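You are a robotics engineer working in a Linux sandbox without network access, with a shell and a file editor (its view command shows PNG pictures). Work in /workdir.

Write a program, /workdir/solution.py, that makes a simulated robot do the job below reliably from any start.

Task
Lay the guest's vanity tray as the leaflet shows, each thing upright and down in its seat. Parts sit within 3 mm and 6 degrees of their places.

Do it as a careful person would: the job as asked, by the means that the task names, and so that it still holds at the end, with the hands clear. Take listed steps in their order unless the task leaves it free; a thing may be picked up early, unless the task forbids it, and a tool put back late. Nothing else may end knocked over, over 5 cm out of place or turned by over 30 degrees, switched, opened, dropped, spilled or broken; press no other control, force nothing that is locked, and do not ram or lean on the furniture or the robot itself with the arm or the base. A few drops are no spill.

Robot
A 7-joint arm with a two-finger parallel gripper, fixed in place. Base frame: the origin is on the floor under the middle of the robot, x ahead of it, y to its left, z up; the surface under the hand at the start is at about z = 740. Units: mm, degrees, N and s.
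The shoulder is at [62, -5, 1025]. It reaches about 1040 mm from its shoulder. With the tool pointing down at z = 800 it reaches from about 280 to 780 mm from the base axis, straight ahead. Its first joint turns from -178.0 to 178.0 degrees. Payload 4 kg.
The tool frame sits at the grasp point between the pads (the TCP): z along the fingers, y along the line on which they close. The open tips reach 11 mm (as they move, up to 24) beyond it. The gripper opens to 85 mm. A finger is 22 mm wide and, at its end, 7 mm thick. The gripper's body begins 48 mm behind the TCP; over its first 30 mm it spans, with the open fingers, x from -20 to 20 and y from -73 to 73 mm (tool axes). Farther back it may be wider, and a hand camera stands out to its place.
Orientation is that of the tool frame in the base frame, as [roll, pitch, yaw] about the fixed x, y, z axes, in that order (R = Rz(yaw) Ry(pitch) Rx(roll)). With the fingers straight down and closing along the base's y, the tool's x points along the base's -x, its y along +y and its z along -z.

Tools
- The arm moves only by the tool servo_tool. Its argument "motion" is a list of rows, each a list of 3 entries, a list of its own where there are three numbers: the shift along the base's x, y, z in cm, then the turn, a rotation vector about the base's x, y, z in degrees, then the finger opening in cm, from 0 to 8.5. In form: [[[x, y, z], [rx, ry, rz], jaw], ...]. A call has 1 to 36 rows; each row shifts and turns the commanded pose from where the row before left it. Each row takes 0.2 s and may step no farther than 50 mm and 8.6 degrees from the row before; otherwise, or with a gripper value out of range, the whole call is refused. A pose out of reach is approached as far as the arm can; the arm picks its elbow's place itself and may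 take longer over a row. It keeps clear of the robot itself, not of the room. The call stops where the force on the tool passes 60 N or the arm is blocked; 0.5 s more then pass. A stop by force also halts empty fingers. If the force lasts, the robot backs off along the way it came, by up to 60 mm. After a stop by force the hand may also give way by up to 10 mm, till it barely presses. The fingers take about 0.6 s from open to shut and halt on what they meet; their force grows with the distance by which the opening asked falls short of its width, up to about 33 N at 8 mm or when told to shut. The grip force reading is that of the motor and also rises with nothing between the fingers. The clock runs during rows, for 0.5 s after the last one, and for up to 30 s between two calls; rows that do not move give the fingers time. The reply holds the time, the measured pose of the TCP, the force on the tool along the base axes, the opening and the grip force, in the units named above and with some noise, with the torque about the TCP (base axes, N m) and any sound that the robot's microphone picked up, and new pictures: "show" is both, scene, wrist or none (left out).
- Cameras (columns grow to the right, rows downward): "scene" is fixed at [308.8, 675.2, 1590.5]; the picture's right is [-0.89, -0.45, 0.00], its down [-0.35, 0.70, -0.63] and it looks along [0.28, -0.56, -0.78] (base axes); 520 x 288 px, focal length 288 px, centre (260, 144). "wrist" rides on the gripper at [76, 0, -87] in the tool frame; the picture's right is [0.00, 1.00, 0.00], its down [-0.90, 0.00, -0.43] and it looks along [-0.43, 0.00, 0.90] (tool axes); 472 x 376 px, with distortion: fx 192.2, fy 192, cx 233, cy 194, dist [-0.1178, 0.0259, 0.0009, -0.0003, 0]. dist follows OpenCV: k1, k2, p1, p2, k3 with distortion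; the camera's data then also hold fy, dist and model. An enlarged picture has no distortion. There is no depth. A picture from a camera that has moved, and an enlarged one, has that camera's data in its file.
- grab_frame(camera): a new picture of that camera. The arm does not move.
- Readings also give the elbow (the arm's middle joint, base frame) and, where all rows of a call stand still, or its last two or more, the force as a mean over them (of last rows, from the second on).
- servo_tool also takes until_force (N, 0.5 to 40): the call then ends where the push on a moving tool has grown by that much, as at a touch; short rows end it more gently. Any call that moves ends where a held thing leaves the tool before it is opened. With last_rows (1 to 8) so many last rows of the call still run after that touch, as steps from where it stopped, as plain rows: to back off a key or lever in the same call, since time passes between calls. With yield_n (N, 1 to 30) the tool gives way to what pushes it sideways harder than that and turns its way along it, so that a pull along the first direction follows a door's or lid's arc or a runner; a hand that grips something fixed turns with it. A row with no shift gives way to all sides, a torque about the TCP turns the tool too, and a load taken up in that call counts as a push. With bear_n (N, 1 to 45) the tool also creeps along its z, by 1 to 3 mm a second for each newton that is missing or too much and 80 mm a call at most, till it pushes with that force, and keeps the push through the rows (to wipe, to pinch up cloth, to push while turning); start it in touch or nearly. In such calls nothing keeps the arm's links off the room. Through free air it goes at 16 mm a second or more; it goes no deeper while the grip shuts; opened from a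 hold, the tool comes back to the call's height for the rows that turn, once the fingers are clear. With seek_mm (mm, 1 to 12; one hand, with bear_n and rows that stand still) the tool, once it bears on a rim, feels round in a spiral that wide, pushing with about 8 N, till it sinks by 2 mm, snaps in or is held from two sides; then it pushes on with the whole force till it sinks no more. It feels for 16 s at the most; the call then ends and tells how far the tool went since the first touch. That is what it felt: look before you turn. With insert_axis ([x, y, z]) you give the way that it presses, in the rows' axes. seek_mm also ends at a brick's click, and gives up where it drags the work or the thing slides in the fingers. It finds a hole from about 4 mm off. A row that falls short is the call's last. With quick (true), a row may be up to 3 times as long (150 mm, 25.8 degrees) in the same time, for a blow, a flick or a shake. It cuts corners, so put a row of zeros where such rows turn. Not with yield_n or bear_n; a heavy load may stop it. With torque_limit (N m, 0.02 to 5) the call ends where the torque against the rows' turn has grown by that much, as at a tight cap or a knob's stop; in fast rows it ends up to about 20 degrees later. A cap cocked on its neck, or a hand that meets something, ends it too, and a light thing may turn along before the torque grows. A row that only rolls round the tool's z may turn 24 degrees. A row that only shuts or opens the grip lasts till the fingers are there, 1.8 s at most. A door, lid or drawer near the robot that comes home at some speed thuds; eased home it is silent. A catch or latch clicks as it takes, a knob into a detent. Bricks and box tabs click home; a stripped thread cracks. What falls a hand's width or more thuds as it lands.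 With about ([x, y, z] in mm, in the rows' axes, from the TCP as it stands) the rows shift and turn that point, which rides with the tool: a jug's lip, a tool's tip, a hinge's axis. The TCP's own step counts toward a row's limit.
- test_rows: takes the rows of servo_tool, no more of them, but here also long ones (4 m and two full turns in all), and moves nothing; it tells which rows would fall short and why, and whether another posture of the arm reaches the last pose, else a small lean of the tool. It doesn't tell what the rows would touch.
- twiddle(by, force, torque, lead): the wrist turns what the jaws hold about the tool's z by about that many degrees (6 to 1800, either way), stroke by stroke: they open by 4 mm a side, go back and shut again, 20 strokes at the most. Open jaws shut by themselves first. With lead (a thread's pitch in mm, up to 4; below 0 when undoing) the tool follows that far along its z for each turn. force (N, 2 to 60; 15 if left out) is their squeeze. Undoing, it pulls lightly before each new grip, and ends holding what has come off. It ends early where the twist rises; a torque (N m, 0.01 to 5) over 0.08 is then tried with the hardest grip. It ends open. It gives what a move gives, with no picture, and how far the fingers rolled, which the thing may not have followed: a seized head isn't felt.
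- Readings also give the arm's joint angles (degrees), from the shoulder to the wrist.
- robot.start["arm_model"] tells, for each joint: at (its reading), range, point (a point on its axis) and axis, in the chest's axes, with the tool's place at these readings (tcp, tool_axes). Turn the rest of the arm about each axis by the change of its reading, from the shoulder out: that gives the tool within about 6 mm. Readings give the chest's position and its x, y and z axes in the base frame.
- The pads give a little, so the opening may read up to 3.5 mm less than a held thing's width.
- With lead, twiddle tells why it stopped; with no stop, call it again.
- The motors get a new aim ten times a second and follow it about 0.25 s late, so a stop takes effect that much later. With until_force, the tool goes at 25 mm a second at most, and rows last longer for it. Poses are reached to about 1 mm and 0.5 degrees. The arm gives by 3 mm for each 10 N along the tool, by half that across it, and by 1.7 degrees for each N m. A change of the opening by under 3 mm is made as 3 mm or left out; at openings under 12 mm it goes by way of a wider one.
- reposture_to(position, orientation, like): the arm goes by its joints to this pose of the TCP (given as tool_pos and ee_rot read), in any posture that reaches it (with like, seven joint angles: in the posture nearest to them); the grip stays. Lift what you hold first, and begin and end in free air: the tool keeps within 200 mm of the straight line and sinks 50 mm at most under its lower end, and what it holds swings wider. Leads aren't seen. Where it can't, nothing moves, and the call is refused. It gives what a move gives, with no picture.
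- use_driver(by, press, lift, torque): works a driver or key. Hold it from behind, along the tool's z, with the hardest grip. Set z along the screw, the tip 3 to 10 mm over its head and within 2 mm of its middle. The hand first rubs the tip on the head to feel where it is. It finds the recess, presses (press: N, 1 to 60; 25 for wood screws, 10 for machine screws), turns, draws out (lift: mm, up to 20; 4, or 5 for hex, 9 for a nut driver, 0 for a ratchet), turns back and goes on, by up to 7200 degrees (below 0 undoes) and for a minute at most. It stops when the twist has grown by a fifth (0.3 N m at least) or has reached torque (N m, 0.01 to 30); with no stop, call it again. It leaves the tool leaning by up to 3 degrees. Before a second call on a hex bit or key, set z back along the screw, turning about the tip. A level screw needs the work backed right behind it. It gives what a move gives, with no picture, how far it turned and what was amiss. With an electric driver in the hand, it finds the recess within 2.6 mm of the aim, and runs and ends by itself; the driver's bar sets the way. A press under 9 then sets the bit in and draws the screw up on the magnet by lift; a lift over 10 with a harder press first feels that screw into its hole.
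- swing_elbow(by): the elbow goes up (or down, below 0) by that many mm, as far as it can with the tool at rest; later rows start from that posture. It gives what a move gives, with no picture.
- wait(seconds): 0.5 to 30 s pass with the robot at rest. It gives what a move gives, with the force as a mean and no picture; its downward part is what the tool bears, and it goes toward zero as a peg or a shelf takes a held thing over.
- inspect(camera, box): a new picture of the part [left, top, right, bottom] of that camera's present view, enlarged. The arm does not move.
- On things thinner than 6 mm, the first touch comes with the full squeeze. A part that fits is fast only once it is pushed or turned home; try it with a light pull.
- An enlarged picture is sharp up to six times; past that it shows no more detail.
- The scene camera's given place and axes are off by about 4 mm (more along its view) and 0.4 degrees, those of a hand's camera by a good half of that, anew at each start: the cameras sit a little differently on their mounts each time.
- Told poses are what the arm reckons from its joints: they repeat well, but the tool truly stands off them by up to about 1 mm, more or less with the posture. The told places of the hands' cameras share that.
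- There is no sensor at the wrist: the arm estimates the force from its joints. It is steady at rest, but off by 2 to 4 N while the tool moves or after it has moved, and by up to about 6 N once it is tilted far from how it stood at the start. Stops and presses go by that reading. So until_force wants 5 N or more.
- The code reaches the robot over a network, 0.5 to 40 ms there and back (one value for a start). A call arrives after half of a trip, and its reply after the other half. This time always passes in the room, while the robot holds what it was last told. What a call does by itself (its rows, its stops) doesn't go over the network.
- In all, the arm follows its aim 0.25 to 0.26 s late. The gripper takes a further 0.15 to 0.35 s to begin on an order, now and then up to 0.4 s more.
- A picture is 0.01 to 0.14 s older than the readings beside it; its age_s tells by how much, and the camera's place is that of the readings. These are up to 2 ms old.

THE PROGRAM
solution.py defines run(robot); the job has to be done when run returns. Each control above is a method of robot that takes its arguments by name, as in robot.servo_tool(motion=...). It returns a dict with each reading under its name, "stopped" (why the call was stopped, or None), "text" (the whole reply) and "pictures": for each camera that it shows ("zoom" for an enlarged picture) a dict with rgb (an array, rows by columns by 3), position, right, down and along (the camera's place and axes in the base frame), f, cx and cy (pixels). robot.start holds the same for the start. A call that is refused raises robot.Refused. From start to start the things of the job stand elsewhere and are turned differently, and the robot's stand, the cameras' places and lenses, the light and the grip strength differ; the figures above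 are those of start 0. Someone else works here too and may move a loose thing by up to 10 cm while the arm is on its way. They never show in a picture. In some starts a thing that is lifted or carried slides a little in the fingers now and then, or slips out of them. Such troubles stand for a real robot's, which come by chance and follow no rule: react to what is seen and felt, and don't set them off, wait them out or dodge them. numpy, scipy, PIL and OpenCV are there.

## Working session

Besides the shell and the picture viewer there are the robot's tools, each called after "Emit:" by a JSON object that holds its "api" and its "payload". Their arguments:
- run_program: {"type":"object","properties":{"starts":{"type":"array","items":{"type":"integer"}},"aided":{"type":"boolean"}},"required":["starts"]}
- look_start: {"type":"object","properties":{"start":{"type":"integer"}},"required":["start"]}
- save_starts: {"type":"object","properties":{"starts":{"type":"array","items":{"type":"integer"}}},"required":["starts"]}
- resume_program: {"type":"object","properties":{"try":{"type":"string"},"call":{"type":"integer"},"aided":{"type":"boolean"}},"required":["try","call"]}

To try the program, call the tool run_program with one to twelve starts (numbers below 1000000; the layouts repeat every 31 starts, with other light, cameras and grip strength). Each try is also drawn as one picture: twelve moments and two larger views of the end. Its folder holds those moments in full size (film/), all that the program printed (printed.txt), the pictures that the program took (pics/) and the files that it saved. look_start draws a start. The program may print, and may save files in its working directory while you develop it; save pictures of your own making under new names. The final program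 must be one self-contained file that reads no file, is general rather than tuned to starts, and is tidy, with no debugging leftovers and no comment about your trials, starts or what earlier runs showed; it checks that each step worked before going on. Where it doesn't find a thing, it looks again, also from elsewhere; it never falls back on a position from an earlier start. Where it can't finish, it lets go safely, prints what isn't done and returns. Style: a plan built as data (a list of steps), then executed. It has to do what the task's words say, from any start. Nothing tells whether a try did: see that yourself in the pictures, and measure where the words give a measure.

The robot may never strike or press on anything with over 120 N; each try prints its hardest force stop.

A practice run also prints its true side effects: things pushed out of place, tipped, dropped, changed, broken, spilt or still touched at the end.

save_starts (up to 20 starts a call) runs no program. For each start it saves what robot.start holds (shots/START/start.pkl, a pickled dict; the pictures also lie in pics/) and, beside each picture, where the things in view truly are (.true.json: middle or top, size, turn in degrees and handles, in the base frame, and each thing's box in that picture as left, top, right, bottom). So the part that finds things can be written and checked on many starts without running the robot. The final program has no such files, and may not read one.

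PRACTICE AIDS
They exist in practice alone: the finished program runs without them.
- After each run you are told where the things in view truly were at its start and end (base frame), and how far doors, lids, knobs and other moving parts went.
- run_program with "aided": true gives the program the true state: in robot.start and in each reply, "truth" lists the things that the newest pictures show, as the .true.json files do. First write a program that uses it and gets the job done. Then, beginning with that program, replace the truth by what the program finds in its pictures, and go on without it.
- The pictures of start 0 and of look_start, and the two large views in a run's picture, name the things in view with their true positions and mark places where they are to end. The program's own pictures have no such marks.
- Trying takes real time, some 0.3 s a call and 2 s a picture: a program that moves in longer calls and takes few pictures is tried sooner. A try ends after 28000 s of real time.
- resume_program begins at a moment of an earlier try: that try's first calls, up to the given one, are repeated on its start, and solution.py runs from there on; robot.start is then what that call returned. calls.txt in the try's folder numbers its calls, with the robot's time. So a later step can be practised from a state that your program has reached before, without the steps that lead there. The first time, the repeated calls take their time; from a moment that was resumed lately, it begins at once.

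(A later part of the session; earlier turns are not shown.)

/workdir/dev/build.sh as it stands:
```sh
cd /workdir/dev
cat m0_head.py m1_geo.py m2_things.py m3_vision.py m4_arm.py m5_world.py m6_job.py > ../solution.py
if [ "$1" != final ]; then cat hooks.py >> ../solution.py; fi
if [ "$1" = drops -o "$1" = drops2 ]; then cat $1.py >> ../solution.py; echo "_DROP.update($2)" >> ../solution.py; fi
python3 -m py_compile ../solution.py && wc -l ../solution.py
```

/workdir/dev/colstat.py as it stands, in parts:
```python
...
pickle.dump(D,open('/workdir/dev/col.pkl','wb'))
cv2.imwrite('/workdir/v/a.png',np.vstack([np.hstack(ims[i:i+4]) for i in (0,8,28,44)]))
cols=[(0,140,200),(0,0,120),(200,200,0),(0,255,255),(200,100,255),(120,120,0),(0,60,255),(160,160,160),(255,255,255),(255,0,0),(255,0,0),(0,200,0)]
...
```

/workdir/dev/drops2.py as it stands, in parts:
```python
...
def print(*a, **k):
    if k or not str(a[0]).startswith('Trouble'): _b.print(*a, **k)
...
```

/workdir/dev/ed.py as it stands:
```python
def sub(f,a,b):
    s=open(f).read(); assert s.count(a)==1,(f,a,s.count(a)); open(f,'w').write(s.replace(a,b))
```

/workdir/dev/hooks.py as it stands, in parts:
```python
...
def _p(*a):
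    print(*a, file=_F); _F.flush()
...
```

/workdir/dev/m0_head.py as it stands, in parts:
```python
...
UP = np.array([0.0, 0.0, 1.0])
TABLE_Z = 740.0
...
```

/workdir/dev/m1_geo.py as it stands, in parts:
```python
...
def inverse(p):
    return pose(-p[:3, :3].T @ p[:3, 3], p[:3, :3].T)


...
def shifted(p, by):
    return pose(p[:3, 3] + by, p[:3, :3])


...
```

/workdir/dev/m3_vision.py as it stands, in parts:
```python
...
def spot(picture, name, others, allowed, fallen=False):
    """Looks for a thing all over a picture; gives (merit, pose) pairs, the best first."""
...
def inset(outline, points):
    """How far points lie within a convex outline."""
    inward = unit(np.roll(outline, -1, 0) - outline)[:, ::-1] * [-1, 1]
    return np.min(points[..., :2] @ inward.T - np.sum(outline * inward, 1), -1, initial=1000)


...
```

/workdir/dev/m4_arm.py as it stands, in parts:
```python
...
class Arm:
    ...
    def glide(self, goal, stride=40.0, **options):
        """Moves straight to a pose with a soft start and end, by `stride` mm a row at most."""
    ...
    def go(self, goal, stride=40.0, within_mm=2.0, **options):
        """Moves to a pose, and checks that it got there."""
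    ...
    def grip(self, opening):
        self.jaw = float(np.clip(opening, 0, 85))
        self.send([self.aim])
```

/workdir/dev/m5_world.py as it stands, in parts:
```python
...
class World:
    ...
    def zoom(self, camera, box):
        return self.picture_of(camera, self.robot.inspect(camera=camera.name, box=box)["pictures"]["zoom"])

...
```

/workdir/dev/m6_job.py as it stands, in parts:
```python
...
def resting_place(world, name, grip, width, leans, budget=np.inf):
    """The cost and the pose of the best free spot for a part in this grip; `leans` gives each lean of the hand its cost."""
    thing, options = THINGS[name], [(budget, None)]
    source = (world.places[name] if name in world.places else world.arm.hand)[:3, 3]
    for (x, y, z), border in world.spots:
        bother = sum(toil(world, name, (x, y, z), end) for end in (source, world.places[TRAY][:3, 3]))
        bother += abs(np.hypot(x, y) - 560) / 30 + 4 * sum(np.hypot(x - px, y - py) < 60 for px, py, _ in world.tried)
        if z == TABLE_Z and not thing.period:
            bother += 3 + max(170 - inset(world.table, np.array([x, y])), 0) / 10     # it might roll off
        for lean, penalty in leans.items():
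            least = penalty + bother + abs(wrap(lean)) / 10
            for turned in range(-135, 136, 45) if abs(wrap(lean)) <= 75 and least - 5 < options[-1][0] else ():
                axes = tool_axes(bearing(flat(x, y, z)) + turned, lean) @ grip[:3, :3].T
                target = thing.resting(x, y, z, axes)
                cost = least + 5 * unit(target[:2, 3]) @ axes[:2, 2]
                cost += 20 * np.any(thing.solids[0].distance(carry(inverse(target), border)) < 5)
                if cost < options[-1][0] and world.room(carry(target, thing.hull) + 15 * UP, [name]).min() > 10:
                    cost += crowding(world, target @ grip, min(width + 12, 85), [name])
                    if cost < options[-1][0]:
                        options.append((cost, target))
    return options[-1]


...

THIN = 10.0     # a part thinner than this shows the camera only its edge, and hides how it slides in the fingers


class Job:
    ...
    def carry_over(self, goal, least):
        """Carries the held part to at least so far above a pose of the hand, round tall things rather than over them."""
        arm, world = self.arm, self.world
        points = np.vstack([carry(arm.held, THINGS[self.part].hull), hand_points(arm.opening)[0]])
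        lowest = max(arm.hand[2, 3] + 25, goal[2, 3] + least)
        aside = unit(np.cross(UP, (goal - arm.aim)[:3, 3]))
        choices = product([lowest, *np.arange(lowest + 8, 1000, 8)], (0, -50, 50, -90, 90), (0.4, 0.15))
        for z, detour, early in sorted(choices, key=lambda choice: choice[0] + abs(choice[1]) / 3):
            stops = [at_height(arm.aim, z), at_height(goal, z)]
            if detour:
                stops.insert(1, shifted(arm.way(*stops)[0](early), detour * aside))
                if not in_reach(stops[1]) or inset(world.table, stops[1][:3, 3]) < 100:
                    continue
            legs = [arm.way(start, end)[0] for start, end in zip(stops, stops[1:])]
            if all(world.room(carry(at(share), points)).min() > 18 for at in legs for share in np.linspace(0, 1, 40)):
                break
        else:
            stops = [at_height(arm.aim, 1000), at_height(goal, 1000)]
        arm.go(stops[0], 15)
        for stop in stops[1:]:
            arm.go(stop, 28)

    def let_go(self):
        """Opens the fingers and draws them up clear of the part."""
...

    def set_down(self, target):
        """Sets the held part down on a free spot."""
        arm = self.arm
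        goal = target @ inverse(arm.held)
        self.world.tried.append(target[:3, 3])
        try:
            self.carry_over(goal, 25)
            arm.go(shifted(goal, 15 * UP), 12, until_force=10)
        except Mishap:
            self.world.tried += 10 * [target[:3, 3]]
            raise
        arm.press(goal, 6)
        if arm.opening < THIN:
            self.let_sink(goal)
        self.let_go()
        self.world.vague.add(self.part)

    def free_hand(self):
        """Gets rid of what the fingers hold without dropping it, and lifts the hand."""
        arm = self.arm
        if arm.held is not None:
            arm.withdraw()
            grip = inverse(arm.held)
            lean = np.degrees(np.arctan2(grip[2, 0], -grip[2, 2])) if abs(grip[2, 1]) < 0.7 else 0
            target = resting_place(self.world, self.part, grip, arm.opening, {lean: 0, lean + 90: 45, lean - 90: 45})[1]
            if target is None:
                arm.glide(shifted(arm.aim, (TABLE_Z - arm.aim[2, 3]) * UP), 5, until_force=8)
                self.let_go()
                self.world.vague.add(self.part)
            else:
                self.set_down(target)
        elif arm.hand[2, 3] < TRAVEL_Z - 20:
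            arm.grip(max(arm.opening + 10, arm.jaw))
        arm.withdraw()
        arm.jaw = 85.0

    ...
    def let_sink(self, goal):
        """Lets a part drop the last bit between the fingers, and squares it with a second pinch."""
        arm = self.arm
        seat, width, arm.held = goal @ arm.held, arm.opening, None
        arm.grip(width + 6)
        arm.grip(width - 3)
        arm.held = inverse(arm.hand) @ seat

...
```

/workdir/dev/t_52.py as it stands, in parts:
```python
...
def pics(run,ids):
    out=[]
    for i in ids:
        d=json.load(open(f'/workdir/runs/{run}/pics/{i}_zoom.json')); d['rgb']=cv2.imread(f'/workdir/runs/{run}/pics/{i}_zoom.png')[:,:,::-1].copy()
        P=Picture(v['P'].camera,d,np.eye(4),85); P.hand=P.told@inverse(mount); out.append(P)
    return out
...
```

```bash
cd /workdir/runs/070_start217; sed -n 150,250p calls.txt | awk '{printf "%s:%s:%s  ",$1,$2,substr($4,1,3)} END{print ""}'; ls pics | grep png | tr '\n' ' '; cat /workdir/dev/hooks.py /workdir/dev/show.py /workdir/dev/mkres.py
```

```text
150:262.6:ser  151:262.6:ins  152:264.1:ser  153:264.1:ins  154:266.3:ser  155:267.4:ser  156:269.3:ser  157:271.6:ser  158:272.5:ser  159:274.2:ser  160:275.9:ser  161:275.9:ins  162:278.1:ser  163:278.1:ins  164:280.4:ser  165:280.4:ins  166:285.2:ser  167:285.2:ins  168:288.5:ser  169:288.5:ins  170:291.6:ser  171:291.6:ins  172:298.9:ser  173:298.9:ins  174:302.0:ser  175:302.0:ins  176:305.5:ser  177:305.5:ins  178:308.6:ser  179:308.6:ins  180:321.6:ser  181:322.3:ser  182:323.0:ser  183:323.0:ins  184:324.5:ser  185:324.5:ins  186:327.0:ser  187:328.3:ser  188:329.4:ser  189:332.9:ser  190:334.2:ser  191:335.3:ser  192:337.2:ser  193:338.4:ser  194:339.5:ser  195:341.1:ser  196:343.6:ser  197:343.6:ins  198:345.9:ser  199:345.9:ins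  200:348.3:ser  201:348.3:ins  202:353.2:ser  203:353.2:ins  204:356.3:ser  205:356.3:ins  206:359.4:ser  207:359.4:ins  208:371.1:ser  209:371.2:ins  210:374.3:ser  211:374.3:ins  212:377.8:ser  213:377.8:ins  214:380.9:ser  215:380.9:ins  216:387.1:ser  217:387.1:ins  218:390.2:ser  219:390.2:ins  220:393.8:ser  221:393.8:ins  222:396.9:ser  223:396.9:ins  224:409.9:ser  225:409.9:ins  226:411.4:ser  227:411.4:ins  228:413.5:ser  229:414.9:ser  230:416.2:ser  231:421.5:ser  232:421.5:ins  233:423.7:ser  234:423.7:ins  235:426.5:ser  236:427.6:ser  237:428.9:ser  238:430.6:ser  239:431.9:ser  240:431.9:ins  241:435.0:ser  242:435.0:ins  243:438.1:ser  244:438.1:ins  245:442.3:ser  246:442.3:ins  247:443.7:ser  248:443.7:ins  249:446.2:ser  250:447.5:ser  
000_scene.png 000_wrist.png 003_zoom.png 005_zoom.png 007_zoom.png 010_zoom.png 012_zoom.png 015_zoom.png 017_zoom.png 020_zoom.png 026_zoom.png 029_zoom.png 036_zoom.png 039_zoom.png 041_zoom.png 044_zoom.png 046_zoom.png 052_zoom.png 055_zoom.png 062_zoom.png 065_zoom.png 067_zoom.png 070_zoom.png 072_zoom.png 078_zoom.png 080_zoom.png 090_zoom.png 092_zoom.png 095_zoom.png 097_zoom.png 099_zoom.png 105_zoom.png 108_zoom.png 116_zoom.png 118_zoom.png 121_zoom.png 123_zoom.png 125_zoom.png 132_zoom.png 135_zoom.png 141_zoom.png 144_zoom.png 146_zoom.png 148_zoom.png 150_zoom.png 156_zoom.png 158_zoom.png 173_zoom.png 175_zoom.png 177_zoom.png 180_zoom.png 182_zoom.png 190_zoom.png 193_zoom.png 195_zoom.png 197_zoom.png 199_zoom.png 201_zoom.png 204_zoom.png 206_zoom.png 208_zoom.png 210_zoom.png 215_zoom.png 217_zoom.png 230_zoom.png 232_zoom.png 234_zoom.png 236_zoom.png 238_zoom.png 241_zoom.png 243_zoom.png 245_zoom.png 247_zoom.png 250_zoom.png 252_zoom.png 254_zoom.png 256_zoom.png 258_zoom.png 261_zoom.png 263_zoom.png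 268_zoom.png 270_zoom.png 277_zoom.png 279_zoom.png 281_zoom.png 283_zoom.png 285_zoom.png 292_zoom.png 294_zoom.png 300_zoom.png 302_zoom.png 304_zoom.png 306_zoom.png 309_zoom.png 311_zoom.png 

# ======== development hooks
import pickle as _pk, time as _tm
_LOG = []; _F = open('dbg.txt', 'w'); _ST = {'t': 0, 'truth': {}, 'n': 0, 'job': None}
def _p(*a):
    print(*a, file=_F); _F.flush()
def _r(v, n=1): return np.round(np.asarray(v, float), n).tolist()
def _ps(p): return f"{_r(p[:3,3])} yaw {yaw_of(p):.1f} tilt {tilt_of(p):.1f}"
def _truth(r):
    j = _ST['job']
    for t in r.get('truth') or []:
        n = t['name']; o = _ST['truth'].get(n); held = j is not None and j.arm.held is not None and j.part == n
        if o and (np.abs(np.subtract(o['centre'], t['centre'])).max() > 1.5 or abs(o['tilt'] - t['tilt']) > 1):
            small = np.abs(np.subtract(o['centre'], t['centre'])).max() < 8 and t['tilt'] < 3
            _p('      TRUTH' if held or small else '      MOVED', n, t['centre'], 'yaw', t['yaw'], 'tilt', t['tilt'], t['foot_top_z'], 'was', o['centre'])
        _ST['truth'][n] = t
        if held and np.linalg.norm(np.subtract(t['centre'], _ST['hand'][:3, 3])) < 45:
            c = carry(inverse(_ST['hand']), t['centre']); o = _ST.get('inhand')
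            if o is not None and o[0] == n and np.linalg.norm(c - o[1]) > 2.2: _p('      SLID', n, _r(c - o[1]), 'tilt', t['tilt'], 'was', o[2])
            _ST['inhand'] = (n, c, t['tilt'])
    if j is not None and j.arm.held is None: _ST['inhand'] = None
class _Rob:
    def __init__(s, r): s.r = r; s.start = r.start; s.Refused = r.Refused; _truth(r.start)
    def __getattr__(s, k):
        def f(**kw):
            r = getattr(s.r, k)(**kw); _ST['n'] += 1
            if 'tool_pos' in r:
                m = kw.get('motion'); _ST['hand'] = pose(r['tool_pos'], Rotation.from_euler('xyz', r['ee_rot'], degrees=True).as_matrix())
                _p(f"  #{_ST['n']} t={r['t']:.0f}", len(m) if m else k, *[f'{a[:5]}={b}' for a, b in kw.items() if a != 'motion' and m], _r(r['tool_pos']), _r(r['ee_rot']), 'F', _r(r['force']), 'op', r['opening'], 'J' + ','.join(str(int(a)) for a in r['joint angles']), (r['stopped'] or '')[:17], r.get('sound') or '')
                if 'out of reach' in r['text']: _p('      STOP short', r['text'].split('out of reach')[1][:130].split('\n')[0])
                if k == 'reposture_to': _p('   NOTE reposture')
                if r['stopped'] and 'as much as was asked' not in r['stopped']: _p('      STOP', r['stopped'])
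            else:
                _p(f"  #{_ST['n']} pic", len(_LOG))
                j = _ST['job']; a = j.arm; w = j.world
                _LOG.append(dict(pic=list(r['pictures'].values())[0], cam=kw['camera'], hand=a.hand, opening=a.opening, truth=r.get('truth'), places=dict(w.places), laid=dict(w.laid), held=a.held, part=j.part, offset=w.wrist.offset, tint=w.wrist.tint, fits=[], n=_ST['n'], stack=list(_ST['stack']), spots=list(w.spots), table=w.table))
            _truth(r)
            return r
        return f
_fit0 = fit_edges
def fit_edges(pictures, name, guess, spread, others, frame=None):
    f = _fit0(pictures, name, guess, spread, others, frame)
    if not _ST.get('quiet'):
        d = inverse(guess) @ f.pose
        _p(f"      fit {name} {tuple(round(float(s),1) if s%1 else int(s) for s in spread)} q={f.quality:.2f}/{f.score:.2f} {_ps(f.pose)} by {_r((f.pose-guess)[:3,3])}")
        for v in _LOG[::-1]:
            if any(v['pic']['rgb'] is p.rgb for p in pictures):
                v['fits'].append((name, f.pose, f.quality, guess, tuple(spread), dict(others), frame))
    return f
_spot0 = spot
def spot(picture, name, *a, **k):
    _ST['quiet'] = 1; r = _spot0(picture, name, *a, **k); _ST['quiet'] = 0
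    if r and r[0][0] > 0.9: _p(f"      spot {name} {r[0][0]:.2f} {_ps(r[0][1])}")
    return r
_ST['stack'] = []
def _wrapped(f, name):
    def g(*a, **k):
        _p(name, *[x.part if isinstance(x, Step) else x for x in a if isinstance(x, (Step, str))])
        _ST['stack'].append(name); n0 = _ST['n']
        try: r = f(*a, **k)
        except Mishap as m:
            if not getattr(m, 'seen', 0): _p('MISHAP', name, m); m.seen = 1
            raise
        finally: _ST['stack'].pop()
        if name == 'centre':
            if _ST['n'] > n0: _p('   NOTE centred', _ST['n'] - n0, 'calls')
        elif isinstance(r, (bool, np.bool_)) and not r: _p('   NOTE', name, 'false', *[x.part if isinstance(x, Step) else x for x in a if isinstance(x, (Step, str))])
        if name == 'way_out': _p('   NOTE way out', None if r is None else _r(r[1]))
        if name.startswith('grasp'): _p('   NOTE no grasp' if r is None else f"   {'NOTE' if name[-1]=='e' else '->'} lean {np.degrees(np.arctan2(r.grip[2,0],-r.grip[2,2])):.0f} opening {r.opening} target {'' if r.target is None else _ps(r.target)}")
        return r
    return g
for _c, _ns in ((World, ('survey', 'take_stock', 'trace', 'review', 'seated')), (Job, ('approach', 'take', 'put', 'let_go', 'lay', 'set_down', 'free_hand', 'tip_over', 'move_aside', 'tamp', 'press_home', 'slide_clear', 'let_sink', 'centre'))):
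    for _n in _ns: setattr(_c, _n, _wrapped(getattr(_c, _n), _n))
grasp_for_seat = _wrapped(grasp_for_seat, 'grasp_for_seat'); grasp_for_table = _wrapped(grasp_for_table, 'grasp_for_table'); way_out = _wrapped(way_out, 'way_out')
_init0 = Job.__init__
def _init(self, robot): _init0(self, robot); _ST['job'] = self
Job.__init__ = _init
_run0 = run
def run(robot):
    t = _tm.process_time()
    try: _run0(_Rob(robot))
    finally:
        _p('END cpu', round(_tm.process_time() - t, 1))
        for v in _LOG:
            v['pic'] = dict(v['pic']); v['pic']['rgb'] = cv2.imencode('.png', v['pic']['rgb'])[1]
        _pk.dump(_LOG, open('log.pkl', 'wb'))
from lib import *
import sys
# show.py k cols run:idx,idx ...   (r: raw)
k=float(sys.argv[1]); ims=[]
for a in sys.argv[3:]:
  run_,idx=a.split(':'); L=loadrun(run_)
  for i in idx.split(','):
    raw=i.endswith('r'); v=L[int(i.rstrip('r'))]; best={}
    for f in v['fits']:
        if f[0] not in best or f[2]>best[f[0]][2]+.04: best[f[0]]=f
    oth=dict(v['places']); oth.update({n:f[1] for n,f in best.items()})
    im=draw(v['P'],[] if raw else [(n,f[1]) for n,f in best.items()],oth,k=k)
    cv2.putText(im,run_[4:]+':'+i,(5,22),0,.7,(255,255,255),2); ims.append(im)
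grid(ims,int(sys.argv[2]),'a.png')
# builds a resume harness: state of start 52 + the body given in a file
from lib import *
import sys,os
L=loadrun(sys.argv[2]); v=L[int(sys.argv[3])]
R=lambda m: 'np.array(%s)'%np.round(m,6).tolist()
s='''
def _state(robot):
    st = dict(robot.start); st['pictures'] = {c: robot.grab_frame(camera=c)['pictures'][c] for c in ('scene', 'wrist')}
    if 'tool_pos' not in st: st.update({k: x for k, x in robot.wait(seconds=0.5).items() if k != 'pictures'})
    r = _Rob(robot); r.start = st; job = Job(r); w = job.world
    w.wrist.offset = %s; w.wrist.tint = %s; w.table = %s
    w.places = {%s}
    w.laid = {%s}
    job.arm.jaw = min(job.arm.opening, 85)
    return job
'''%(R(v['offset']),R(v['tint']),R(v['table']),', '.join(f'{n!r}: {R(p)}' for n,p in v['places'].items()),', '.join(f'{n!r}: {R(p)}' for n,p in v['laid'].items()))
os.system('bash build.sh')
open('../solution.py','a').write(s+open(sys.argv[1]).read())
```

```bash
cd /workdir/runs/070_start217; cat > /workdir/dev/pics.py <<'E'
# pics.py run first last cols scale : the program's pictures between two calls
import sys,glob,cv2,numpy as np
d='/workdir/runs/'+sys.argv[1]; a,b,cols,k=int(sys.argv[2]),int(sys.argv[3]),int(sys.argv[4]),float(sys.argv[5])
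calls=[l.split() for l in open(d+'/calls.txt') if 'inspect' in l]; P=sorted(glob.glob(d+'/pics/*zoom.png')); ims=[]
for c,p in zip(calls,P):
    if a<=int(c[0])<=b:
        im=cv2.resize(cv2.imread(p),(int(472*k),int(376*k)),interpolation=cv2.INTER_AREA); cv2.putText(im,f'{c[0]} {c[1]}s',(5,20),0,.6,(255,255,255),2); ims.append(im)
while len(ims)%cols: ims.append(0*ims[0])
cv2.imwrite('/workdir/v/a.png',np.vstack([np.hstack(ims[i:i+cols]) for i in range(0,len(ims),cols)])); print(len(calls),len(P),len(ims))
E
python3 /workdir/dev/pics.py 070_start217 150 203 4 0.7
```

```text
93 93 20
```

View /workdir/v/a.png

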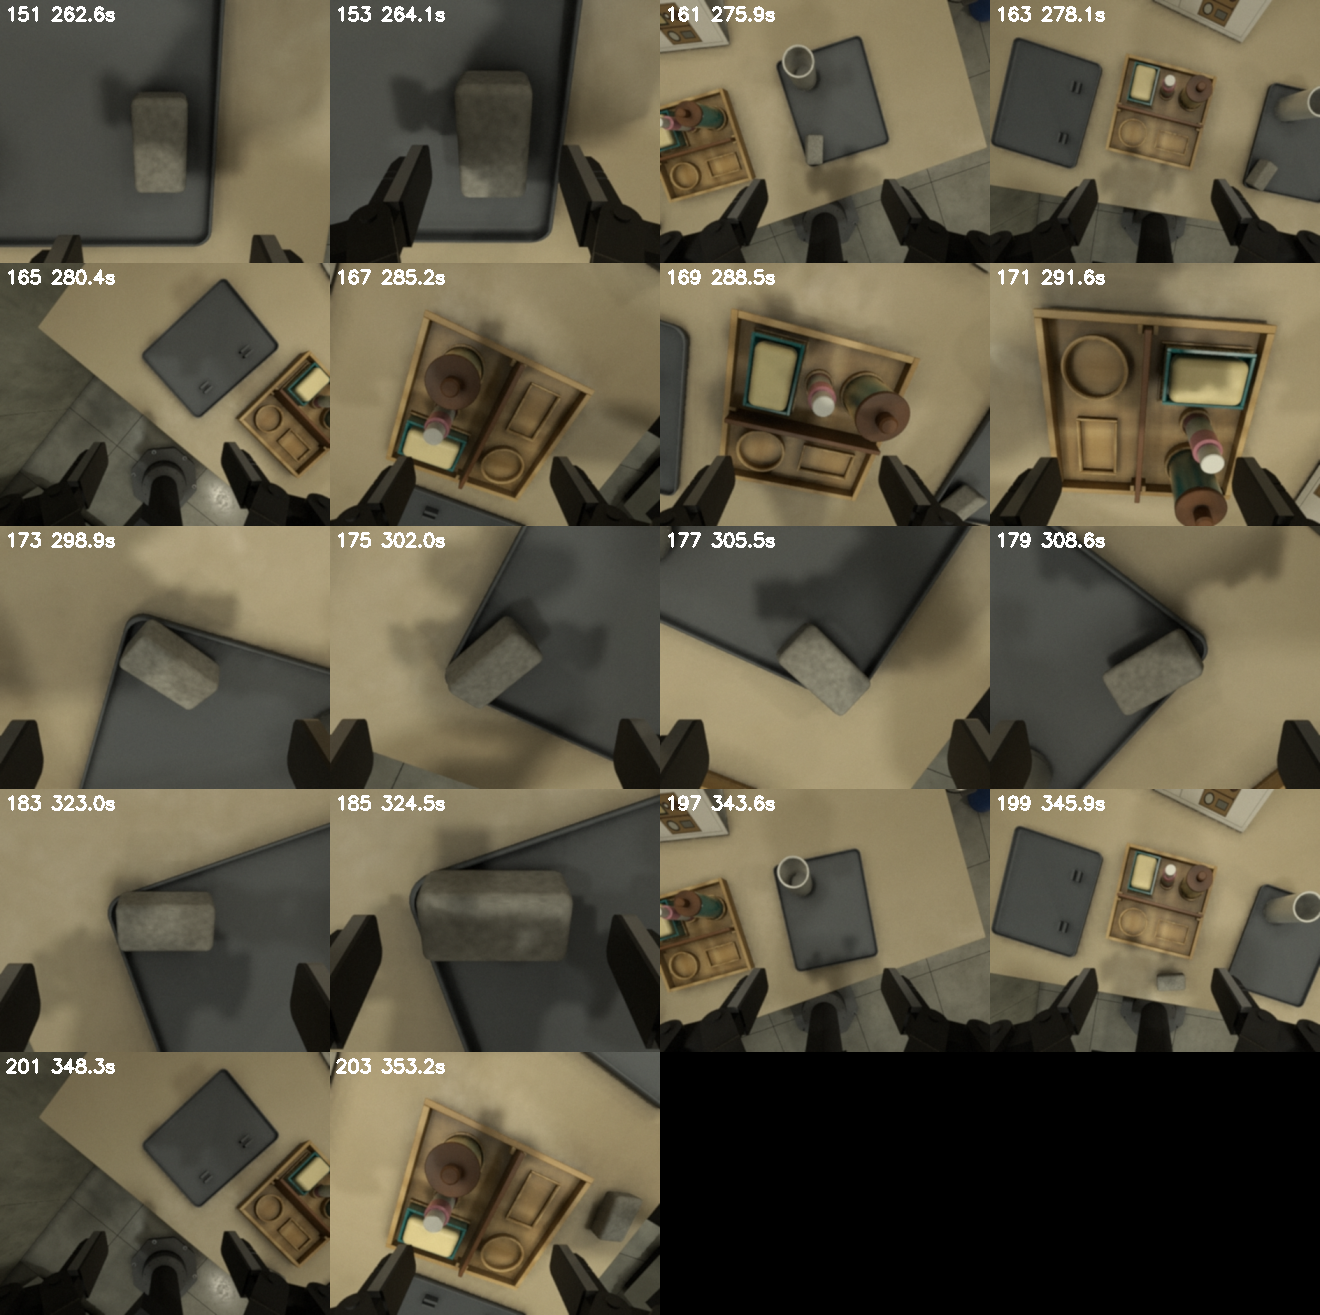

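```bash
cd /workdir; cat > solution.py <<'E'
import cv2, numpy as np
def run(robot):
    s = robot.start
    print({k: s.get(k) for k in ("t", "tool_pos", "ee_rot", "force", "opening", "grip_force", "stopped")})
    r = robot.grab_frame(camera="wrist")
    for t in r.get("truth") or []:
        if "pumice" in t["name"] or "jar parts" in t["name"]:
            print(t)
    cv2.imwrite("w.png", r["pictures"]["wrist"]["rgb"][..., ::-1])
E
sed -n '/^def bare_floor/,/^def [a-z_]*(.*:$/p' dev/m3_vision.py | head -5; grep -n "^def \|^class " dev/m3_vision.py; sed -n '/^def bare_floor/,$p' dev/m3_vision.py | head -70; sed -n '/^def hand_points/,$p' dev/m2_things.py
```

```text
def bare_floor(pictures, colour):
    """A grid of points on the floor of this colour, and which of them some picture shows bare."""
    xs, ys = np.mgrid[250:850:5, -650:800:5]
    ground = np.stack([xs, ys, np.full(xs.shape, FLOORS[colour])], -1)
    bare = np.zeros(ground.shape[:2], bool)
18:def colour_densities(tones):
28:def hidden_from(eye, points, things):
38:class Camera:
47:class Picture:
166:class Fit:
173:def fit_edges(pictures, name, guess, spread, others, frame=None):
224:def colour_match(pictures, name, place, others):
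235:def match_outlines(picture, name, votes, seed, attitudes, perch=0):
268:def attitudes_of(name, fallen):
280:def open_votes(picture, name, others):
288:def spot(picture, name, others, allowed, fallen=False):
330:def fit_any_way(pictures, name, guess, others, perch):
347:def fit_tumbled(pictures, name, guess, others):
377:def fit_fallen(pictures, name, guess, others):
387:def mouth_first(pictures, name, place, others):
394:def tidied(name, place):
402:def bare_floor(pictures, colour):
414:def free_spots(pictures):
429:def table_outline(picture, known):
438:def inset(outline, points):
444:def calibrate(pictures, tray, others):
def bare_floor(pictures, colour):
    """A grid of points on the floor of this colour, and which of them some picture shows bare."""
    xs, ys = np.mgrid[250:850:5, -650:800:5]
    ground = np.stack([xs, ys, np.full(xs.shape, FLOORS[colour])], -1)
    bare = np.zeros(ground.shape[:2], bool)
    for picture in pictures:
        edges = cv2.dilate(np.linalg.norm(np.dstack(picture.slopes), axis=2), np.ones((5, 5))) > 7
        odds = picture.odds(colour) * ~edges * ~picture.cover(hand_solids(picture.opening), picture.hand)
        bare |= cv2.remap(odds, picture.project(ground).astype(np.float32), None, cv2.INTER_LINEAR) > 0.5
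    return ground, bare


def free_spots(pictures):
    """Points on the table or on a parts tray with bare floor round them, each with the points where that floor ends."""
    spots = []
    for colour in ("table", "slate"):
        ground, bare = bare_floor(pictures, colour)
        clearance = 5 * cv2.distanceTransform(np.pad(bare, 1).astype(np.uint8), cv2.DIST_L2, 5)[1:-1, 1:-1]
        border = ground[(clearance > 0) & (clearance < 6)]
        clearance[np.abs(np.linalg.norm(ground[..., :2], axis=-1) - 570) > 140] = 0
        while clearance.max() > (55 if len(spots) > 1 else 40):
            middle = ground[np.unravel_index(clearance.argmax(), clearance.shape)]
            spots.append((middle, border[np.linalg.norm(border - middle, axis=1) < 120]))
            clearance[np.linalg.norm(ground - middle, axis=-1) < 100] = 0
    return spots


def table_outline(picture, known):
    """The table top's outline in the base frame, grown by what this picture shows of it."""
    top = cv2.morphologyEx((picture.odds("table") > 0.6).astype(np.uint8), cv2.MORPH_OPEN, np.ones((13, 13)))
    rows, columns = np.nonzero(top)
    ground = picture.on_level(np.stack([columns, rows], 1), TABLE_Z)[:, :2]
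    ground = np.vstack([known, ground[(ground[:, 0] > 250) & (np.linalg.norm(ground, axis=1) < 1100)]])
    return cv2.convexHull(ground.astype(np.float32))[:, 0] if len(ground) else known


def inset(outline, points):
    """How far points lie within a convex outline."""
    inward = unit(np.roll(outline, -1, 0) - outline)[:, ::-1] * [-1, 1]
    return np.min(points[..., :2] @ inward.T - np.sum(outline * inward, 1), -1, initial=1000)


def calibrate(pictures, tray, others):
    """Finds how the hand's camera sits on its mount from views of the tray; gives the tray's pose."""
    camera = pictures[0].camera
    for spread in ((4, 4, 3, 0.5, 0.5, 1.5), (1, 1, 1, 0.3, 0.3, 0.5)):
        sights = []
        for picture in pictures:
            fit = fit_edges([picture], TRAY, tray, spread, others)
            if fit.quality < 0.45:
                raise Mishap("the tray does not show where it was")
            points = picture.edges(TRAY, fit.pose, others)[0][::10]
            sights.append((picture, carry(inverse(fit.pose), points), picture.project(points)))

        def misfit(u):
            camera.offset = pose(u[:3], turn(*u[3:6]))
            place = flat(u[6], u[7], TABLE_Z + u[8], u[9])
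            errors = [(picture.project(carry(place, points)) - pixels).ravel() / np.sqrt(len(points))
                      for picture, points, pixels in sights]
            return np.concatenate(errors + [0.3 * u[:3] / 3, 0.3 * u[3:6] / 0.3, [0.3 * u[8] / 0.5]])

        solution = least_squares(misfit, [0, 0, 0, 0, 0, 0, *tray[:2, 3], 0, yaw_of(tray)]).x
        if np.linalg.norm(misfit(solution)) > 6:
            camera.offset = np.eye(4)
            raise Mishap("the views of the tray disagree")
        tray = flat(solution[6], solution[7], TABLE_Z, solution[9])
    return tray


def hand_points(opening):
    """Points on the hand's skin in the tool frame, and the room that each should be given."""
    tip, half = tip_reach(opening), opening / 2
    found = []
    for back, thickness, wide, room in ((0, 7.5, 11, 1), (9, 7.5, 11, 1), (18, 12, 11, 2), (28, 15, 12, 3),
                                        (38, 24, 19, 4), (50, 30, 20, 5)):
        found += [(x, side * (half + out), tip - back, room)
                  for x in np.linspace(-wide, wide, 5) for side in (-1, 1) for out in (0, thickness / 2, thickness)]
    found += [(x, y, -48, 6) for x in (-20, 0, 20) for y in np.linspace(-73, 73, 11)]
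    found += [(x, y, z, 8) for x in (-80, -60, -40, 40, 60, 78, 95) for y in (-18, 0, 18) for z in (-72, -110)]
    found += [(x, y, -150, 10) for x in (60, 85) for y in (-45, 0, 45)]
    found += [(47 * np.cos(a), 47 * np.sin(a), z, 10)
              for a in np.arange(12) * np.pi / 6 for z in (-75, -120, -170, -230, -310)]
    found = np.array(found)
    return found[:, :3], found[:, 3]


def tip_points(hand, opening):
    return carry(hand, hand_points(opening)[0][:30])


def lowest_tip(hand, opening):
    return carry(hand, hand_points(opening)[0])[:, 2].min()
```

Emit:
{"api": "resume_program", "payload": {"try": "070_start217", "call": 188, "aided": true}}

```text
start 217: the program ran to its end; ended at 329 s after 1 calls; force stops 0; side effects: vanity pumice is still touched; picture: runs/071_start217/film.png
truly, at the start (base frame, mm): vanity tray middle [605.0, 93.0, 751.0], turned -94.0 degrees; divider strip middle [574.0, 299.0, 762.0], turned 172.0 degrees; soap rest middle [526.0, 396.0, 756.0], turned -98.0 degrees; guest soap middle [645.0, 380.0, 760.0], turned -98.0 degrees; lotion miniature middle [583.0, -189.0, 785.0], turned -93.0 degrees; cotton jar middle [664.0, -287.0, 780.0], turned -93.0 degrees; jar stopper middle [574.0, -282.0, 759.0], turned -93.0 degrees; pumice stone middle [507.0, -222.0, 758.0], turned -93.0 degrees; rinsing cup middle [668.0, -193.0, 786.0], turned -93.0 degrees; jar parts tray middle [591.0, -236.0, 746.0], turned -93.0 degrees
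truly, at the end (base frame, mm): vanity tray middle [606.0, 93.0, 751.0], turned -94.0 degrees; divider strip middle [598.0, 93.0, 764.0], turned -94.0 degrees; soap rest middle [660.0, 140.0, 758.0], turned -94.0 degrees; guest soap middle [660.0, 140.0, 766.0], turned -94.0 degrees; lotion miniature middle [657.0, 87.0, 787.0], turned -82.0 degrees; cotton jar middle [653.0, 31.0, 782.0], turned -7.0 degrees; jar stopper middle [653.0, 32.0, 825.0], turned -67.0 degrees; pumice stone middle [509.0, -159.0, 770.0], turned -21.0 degrees; rinsing cup middle [667.0, -192.0, 786.0], turned -93.0 degrees; jar parts tray middle [590.0, -236.0, 746.0], turned -93.0 degrees
{'t': 329.4, 'tool_pos': [507.9, -162.1, 796.6], 'ee_rot': [-179.8, -18.7, 68.2], 'force': [0.4, 1.7, -0.9], 'opening': 66.1, 'grip_force': 0.1, 'stopped': None}
{'name': 'pumice stone', 'centre': [509.0, -159.0, 770.0], 'size': [66.0, 36.0, 28.0], 'yaw': -21.0, 'tilt': 26, 'foot_top_z': [749.0, 792.0]}
{'name': 'jar parts tray', 'centre': [590.0, -236.0, 746.0], 'size': [200.0, 250.0, 13.0], 'yaw': -93.0, 'tilt': 0, 'foot_top_z': [740.0, 753.0]}
```

```bash
cd /workdir; cat solution.py | head -20; ls runs/071_start217
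```

```text
import cv2, numpy as np
def run(robot):
    s = robot.start
    print({k: s.get(k) for k in ("t", "tool_pos", "ee_rot", "force", "opening", "grip_force", "stopped")})
    r = robot.grab_frame(camera="wrist")
    for t in r.get("truth") or []:
        if "pumice" in t["name"] or "jar parts" in t["name"]:
            print(t)
    cv2.imwrite("w.png", r["pictures"]["wrist"]["rgb"][..., ::-1])
calls.txt
film
film.png
pics
printed.txt
solution.py
w.png
```

View /workdir/runs/071_start217/w.png

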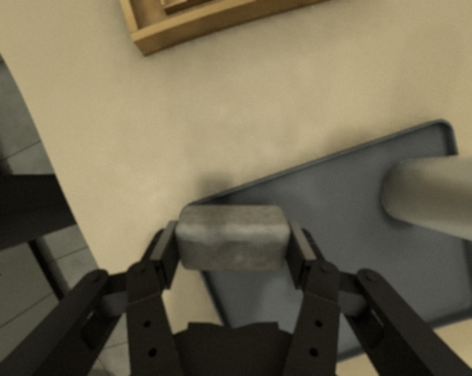

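Emit:
{"api": "resume_program", "payload": {"try": "070_start217", "call": 189, "aided": true}}

```text
start 217: the program ran to its end; ended at 333 s after 1 calls; force stops 0; side effects: vanity pumice is still touched; picture: runs/072_start217/film.png
truly, at the start (base frame, mm): vanity tray middle [605.0, 93.0, 751.0], turned -94.0 degrees; divider strip middle [574.0, 299.0, 762.0], turned 172.0 degrees; soap rest middle [526.0, 396.0, 756.0], turned -98.0 degrees; guest soap middle [645.0, 380.0, 760.0], turned -98.0 degrees; lotion miniature middle [583.0, -189.0, 785.0], turned -93.0 degrees; cotton jar middle [664.0, -287.0, 780.0], turned -93.0 degrees; jar stopper middle [574.0, -282.0, 759.0], turned -93.0 degrees; pumice stone middle [507.0, -222.0, 758.0], turned -93.0 degrees; rinsing cup middle [668.0, -193.0, 786.0], turned -93.0 degrees; jar parts tray middle [591.0, -236.0, 746.0], turned -93.0 degrees
truly, at the end (base frame, mm): vanity tray middle [606.0, 93.0, 751.0], turned -94.0 degrees; divider strip middle [598.0, 93.0, 764.0], turned -94.0 degrees; soap rest middle [660.0, 140.0, 758.0], turned -94.0 degrees; guest soap middle [660.0, 140.0, 766.0], turned -94.0 degrees; lotion miniature middle [657.0, 87.0, 787.0], turned -82.0 degrees; cotton jar middle [653.0, 31.0, 782.0], turned -7.0 degrees; jar stopper middle [653.0, 32.0, 825.0], turned -67.0 degrees; pumice stone middle [434.0, -39.0, 767.0], turned -96.0 degrees; rinsing cup middle [637.0, -173.0, 786.0], turned -98.0 degrees; jar parts tray middle [556.0, -209.0, 746.0], turned -98.0 degrees; soap parts tray middle [581.0, 353.0, 748.0], turned -98.0 degrees
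{'t': 332.9, 'tool_pos': [440.5, -40.2, 796.4], 'ee_rot': [179.8, -0.2, -5.8], 'force': [1.1, -0.5, 1.8], 'opening': 66.1, 'grip_force': 28.8, 'stopped': None}
{'name': 'pumice stone', 'centre': [434.0, -39.0, 767.0], 'size': [66.0, 36.0, 28.0], 'yaw': -96.0, 'tilt': 6, 'foot_top_z': [751.0, 783.0]}
{'name': 'jar parts tray', 'centre': [556.0, -209.0, 746.0], 'size': [200.0, 250.0, 13.0], 'yaw': -98.0, 'tilt': 0, 'foot_top_z': [740.0, 753.0]}
```

```bash
cd /workdir/dev; python3 - <<'E'
import ed
f='m6_job.py'
ed.sub(f,'''        lowest = max(arm.hand[2, 3] + 25, goal[2, 3] + least)
''','''        lowest = max(arm.hand[2, 3] + SLIDE + 6, goal[2, 3] + least)
''')
ed.sub(f,'''THIN = 10.0     # a part thinner than this shows the camera only its edge, and hides how it slides in the fingers
''','''THIN = 10.0     # a part thinner than this shows the camera only its edge, and hides how it slides in the fingers
SLIDE = 32.0    # how far a part can slide down in the fingers before it leaves them
''')
ed.sub(f,'''    def set_down(self, target):
        """Sets the held part down on a free spot."""
''','''    def set_down(self, target, slack=15.0):
        """Sets the held part down on a free spot; a touch more than `slack` over it counts as an obstacle."""
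''')
ed.sub(f,'''            self.carry_over(goal, 25)
            arm.go(shifted(goal, 15 * UP), 12, until_force=10)
''','''            self.carry_over(goal, SLIDE + 6)
            arm.go(shifted(goal, slack * UP), 12, until_force=10)
''')
ed.sub(f,'''            self.let_sink(goal)
        self.let_go()
        self.world.vague.add(self.part)
''','''            self.let_sink(goal)
        arm.held = inverse(arm.hand) @ target
        self.let_go()
        self.world.vague.add(self.part)
''')
ed.sub(f,'''                self.set_down(target)
        elif arm.hand''','''                self.set_down(target, SLIDE)
        elif arm.hand''')
ed.sub(f,'''        if z == TABLE_Z and not thing.period:
            bother += 3 + max(170 - inset(world.table, np.array([x, y])), 0) / 10     # it might roll off
''','''        if z == TABLE_Z:
            brink = inset(world.table, np.array([x, y]))    # it might tumble off, or roll off if it is round
            bother += max(100 - brink, 0) / 5 if thing.period else 3 + max(170 - brink, 0) / 10
''')
E
cat drops2.py; sed -n 330,400p m3_vision.py; cat cyc.py
```

```text
# ======== development: the fingers open on purpose somewhere along the carry, to practise the recovery
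_DROP = dict(parts=(), times=3, seed=0, low=0.3, only=None)
_put1 = Job.put
def _put(self, step, grasp):
    arm, name = self.arm, step.part
    if 'rng' not in _ST: _ST['rng'] = np.random.default_rng(int(abs(self.world.places[TRAY][0, 3]) * 7 + _DROP['seed'])); _ST['dropped'] = {}
    rng = _ST['rng']
    if not any(n in name for n in _DROP['parts']) or _ST['dropped'].get(name, 0) >= _DROP['times']:
        return _put1(self, step, grasp)
    _ST['dropped'][name] = _ST['dropped'].get(name, 0) + 1
    go0, stops = arm.go, []
    arm.go = lambda goal, *a, **k: stops.append(goal)
    try: self.carry_over(grasp.target @ inverse(arm.held), step.depth + 14)
    finally: del arm.go
    share, moving = min(rng.uniform(_DROP['low'], 1.05), 1), rng.random() < 0.6
    arm.go(stops[0], 15); goal = stops[-1]
    if len(stops) > 2:
        a, b = (np.linalg.norm((q - p)[:3, 3]) for p, q in zip(stops, stops[1:])); s = share * (a + b)
        if s < a: goal, share = stops[1], s / a
        else: arm.go(stops[1], 28); share = (s - a) / b
    if True:
        at, angle = arm.way(arm.aim, goal); length = np.linalg.norm((goal - arm.aim)[:3, 3]); n = max(length / 28, angle / 7.5, 3)
        arm.held = None; self.tries[name] = 11
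        if moving:
            shares = np.arange(1, int(share * n) + 1) / n; poses = [at(s) for s in shares] or [arm.aim]
            rows = [[((b - a)[:3, 3] / 10).tolist(), rotvec(b[:3, :3] @ a[:3, :3].T).tolist(), arm.jaw / 10] for a, b in zip([arm.aim] + poses, poses)][:36]
            arm.jaw = min(arm.opening + 5, 85)
            for r in rows[-3:]: r[2] = arm.jaw / 10
            arm.read(arm.robot.servo_tool(motion=rows)); arm.aim = arm.hand
        else:
            go0(at(share), 28, within_mm=10); arm.grip(arm.opening + 4)
        arm.send([arm.aim] * 3)
        _p('   NOTE DROP', name, 'share %.2f' % share, 'moving' if moving else 'still')
        raise Mishap('.')
Job.put = _put
_lay1 = Job.lay
def _lay(self, step):
    if _DROP['only'] and all(map(self.is_done, PLAN[:_DROP['only']])): raise SystemError('enough')
    return _lay1(self, step)
Job.lay = _lay
import builtins as _b
def print(*a, **k):
    if k or not str(a[0]).startswith('Trouble'): _b.print(*a, **k)
_run1 = run
def run(robot):
    try: _run1(robot)
    except SystemError: print('enough')
def fit_any_way(pictures, name, guess, others, perch):
    """The best fit of a part that may lie any way near a guess, at that height; to lie flat is likelier than to lean."""
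    def fitted(places, spread):
        return sorted((fit_edges(pictures, name, place, spread, others) for place in places), key=lambda fit: -fit.score)

    middle, guesses = carry(guess, THINGS[name].middle), []
    for picture in pictures:
        votes = open_votes(picture, name, others)[0]
        for attitudes in attitudes_of(name, True):
            guesses += [place for _, place in match_outlines(picture, name, votes, middle, attitudes, perch)[:1]]
    near = [place for place in guesses if np.linalg.norm(carry(place, THINGS[name].middle) - middle) < 120]
    lying = fitted(near, (5, 5, 3, 0, 0, 8))
    leaning = fitted([guess] + [fit.pose for fit in lying[:4]], (5, 5, 6, 10, 10, 10))[0]
    leaning = fit_edges(pictures, name, leaning.pose, (3, 3, 3, 6, 6, 3), others)
    return lying[0] if lying and lying[0].score > leaning.score - 0.06 else leaning


def fit_tumbled(pictures, name, guess, others):
    """The best fit of a part in any attitude near a guess, from poses that are nudged till they cover its colour."""
    thing, random, count = THINGS[name], np.random.default_rng(0), 300
    votes = [cv2.blur(open_votes(picture, name, others)[0], (5, 5)) for picture in pictures]
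    body = random.permutation(np.vstack([thing.hull, thing.core]))[:120] - thing.middle

    def cover(middles, turns):
        offsets = body @ turns.transpose(0, 2, 1)
        points = middles[:, None] + offsets
        total = np.minimum(points[..., 2].min(1) - TABLE_Z, 0) / 10
        for picture, vote in zip(pictures, votes):
            across = offsets @ picture.eye[:3, :2]
            total += np.log(np.linalg.det(across.transpose(0, 2, 1) @ across)) / 4     # a broad view covers more
            total += cv2.remap(vote, picture.project(points).astype(np.float32), None, cv2.INTER_LINEAR).mean(1)
        return total

    middles, turns = np.tile(carry(guess, thing.middle), (count, 1)), Rotation.random(count, random_state=0).as_matrix()
    scores = cover(middles, turns)
    for stride in np.geomspace(20, 1.5, 120):
        nudged = middles + stride * random.normal(size=(count, 3))
        turned = Rotation.from_rotvec(stride * random.normal(size=(count, 3)) / thing.radius).as_matrix() @ turns
        tried = cover(nudged, turned)
        better = tried > scores
        middles[better], turns[better], scores[better] = nudged[better], turned[better], tried[better]
    places = [pose(middles[i] - turns[i] @ thing.middle, turns[i]) for i in np.argsort(-scores)[:48:4]]
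    fits = [fit_edges(pictures, name, place @ end, (3, 3, 5, 9, 9, 9), others)
            for place, end in product(places, (np.eye(4), thing.flip))]
    return fit_edges(pictures, name, max(fits, key=lambda fit: fit.score).pose, (3, 3, 3, 6, 6, 3), others)


def fit_fallen(pictures, name, guess, others):
    """The best fit of a part that has fallen: on the floor, else on top of other things, else wedged between them."""
    fit = fit_any_way(pictures, name, guess, others, 0)
    for search in [partial(fit_any_way, perch=perch) for perch in (16, 32, 48, 80)] + [fit_tumbled]:
        if fit.quality < 0.65:
            other = search(pictures, name, guess, others)
            fit = other if other.score > fit.score + 0.03 else fit
    return fit


def mouth_first(pictures, name, place, others):
    """The pose of a hollow part, with its ends swapped if its mouth shows better at the other one."""
    ends = [place, place @ THINGS[name].flip]
    fits = [fit_edges(pictures, name, end, (1, 1, 1, 0, 0, 1), others) for end in ends]
    return ends[np.argmax([fit.count * (fit.score - 0.25) for fit in fits])]


def tidied(name, place):
    """Of the poses that look the same, the most upright; a round thing is spun till its x is level."""
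    thing = THINGS[name]
    if place[2, 2] < 0 and len(thing.solids) == 1 and thing.solids[0].hole is None:
        place = place @ thing.flip
    return place if thing.period else place @ flat(0, 0, 0, -np.degrees(np.arctan2(place[2, 0], place[2, 1])))

# one line per practice drop: where it landed, what the recovery did
import sys,glob,re
for pat in sys.argv[1:]:
  for f in sorted(glob.glob('/workdir/runs/'+pat+'*/dbg.txt')):
    txt=open(f).read(); parts=txt.split('   NOTE DROP ')[1:]; print(f[14:-8],open(f[:-7]+'printed.txt').read().strip().split('\n')[-1][:40])
    for k,p in enumerate(parts):
        L=p.split('\n'); name=L[0].split(' share')[0]; ev=[]; land=None; pic=None
        for l in [x for x in txt.split('   NOTE DROP ')[k].split('\n')[-12:] if 'MOVED '+name in x or 'TRUTH '+name in x]+L[1:]:
            if ' pic ' in l and pic is None: pic=l.split()[-1]
            if 'MOVED' in l or 'TRUTH' in l:
                m=re.match(r'\s*\w+ (.*?) \[(.*?)\] yaw \S+ tilt (\d+)',l)
                if m.group(1)==name:
                    if not ev: land='z%d t%s'%(float(m.group(2).split(',')[2]),m.group(3))
                elif 'MOVED' in l and int(m.group(3))>8 and not any(e=='A:'+m.group(1).split()[1] for e in ev): ev.append('!'+m.group(1).split()[1])
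            elif l.startswith('MISHAP') and not l.endswith(' .'): ev.append('['+re.sub(r'\b(the|fingers|on|to|of|is|be|its|from|there)\b ?','',l.split(' ',2)[2].replace(name,''))[:22].strip()+']')
            elif l.startswith('move_aside'): ev.append('a' if name in l else 'A:'+l.split()[2])
            elif l.startswith('slide_clear'): ev.append('slide')
            elif l.startswith('tip_over'): ev.append('tip')
            elif l.startswith('put '+name): ev.append('OK'); break
            elif l.startswith('lay ') and name not in l and any(name.split()[1] in x for x in ()) : pass
        out=[]
        for e in ev:
            if out and out[-1][0]==e: out[-1][1]+=1
            else: out.append([e,1])
        print('   ',name.split()[1][:6],'#'+str(pic),land,' '.join(e+('x%d'%n if n>1 else '') for e,n in out)[:260])
```

```bash
cd /workdir/runs; grep -h "SLID" */dbg.txt | python3 -c "
import sys,re,numpy as np,collections
D=collections.defaultdict(list)
for l in sys.stdin:
    m=re.match(r'\s*SLID (.*?) \[(.*?)\] tilt (\d+) was (\d+)',l)
    if m: D[m.group(1)].append(round(float(np.linalg.norm([float(x) for x in m.group(2).split(',')]))))
for n,v in D.items(): print(n,sorted(v))
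"; grep -l "SLID" */dbg.txt | wc -l; ls */dbg.txt | wc -l; grep -h "^Trouble" 05[0-9]*/printed.txt 06[0-9]*/printed.txt 070*/printed.txt | sort | uniq -c | sort -rn | head
```

```text
soap rest [3, 3, 4, 4, 5, 5, 6, 7, 7]
divider strip [2, 2, 2, 3, 3, 3, 4, 4, 4, 4, 4, 4, 4, 4, 4, 4, 4, 5, 5, 5, 5, 6, 8, 21]
pumice stone [2, 2, 2, 2, 2, 3, 3, 4, 4, 5, 5, 5, 5, 8]
guest soap [2, 3, 3, 3, 3, 4, 4, 4, 4, 5, 5, 5, 5, 6, 6, 7, 10]
rinsing cup [2, 2, 3, 4, 6, 7, 9]
jar stopper [2, 2, 2, 2, 2, 2, 3, 3, 3, 3, 3, 4, 5, 6]
cotton jar [2, 2, 3, 3, 3, 4]
lotion miniature [3, 3, 3, 3, 3, 3, 4, 4, 4, 5]
59
219
     21 Trouble: the part slipped out of the fingers.
     15 Trouble: dropped on purpose.
     11 Trouble: the fingers did not close on the lotion miniature.
      6 Trouble: the lotion miniature cannot be made out.
      6 Trouble: the cotton jar cannot be made out.
      5 Trouble: the lotion miniature is gone from its place.
      4 Trouble: there is no room to take the lotion miniature.
      4 Trouble: the lotion miniature does not show.
      2 Trouble: the fingers met something on the way to the lotion miniature.
      1 Trouble: the guest soap is gone from its place.
```

```bash
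cd /workdir/dev; cat > lowgrip.py <<'E'

# ======== development: the first set-aside of each part is made with the part 20 mm low in the fingers
_sd1 = Job.set_down
def _sd(self, target, slack=15.0):
    arm = self.arm; done = _ST.setdefault('low', set())
    if self.part not in done and slack == 15.0 and arm.opening > THIN:
        done.add(self.part); held, w, arm.held = arm.held, arm.opening, None
        arm.grip(w + 6); arm.glide(shifted(arm.aim, 19 * UP), 10); arm.grip(w - 10); arm.held = held
        _p('   NOTE LOW', self.part, arm.opening)
    return _sd1(self, target, slack)
Job.set_down = _sd
E
bash build.sh drops2 "dict(parts=['pumice','guest'], times=2, only=7, low=0.15, seed=3)"; cat lowgrip.py >> ../solution.py; python3 -m py_compile ../solution.py
```

```text
2084 ../solution.py
```

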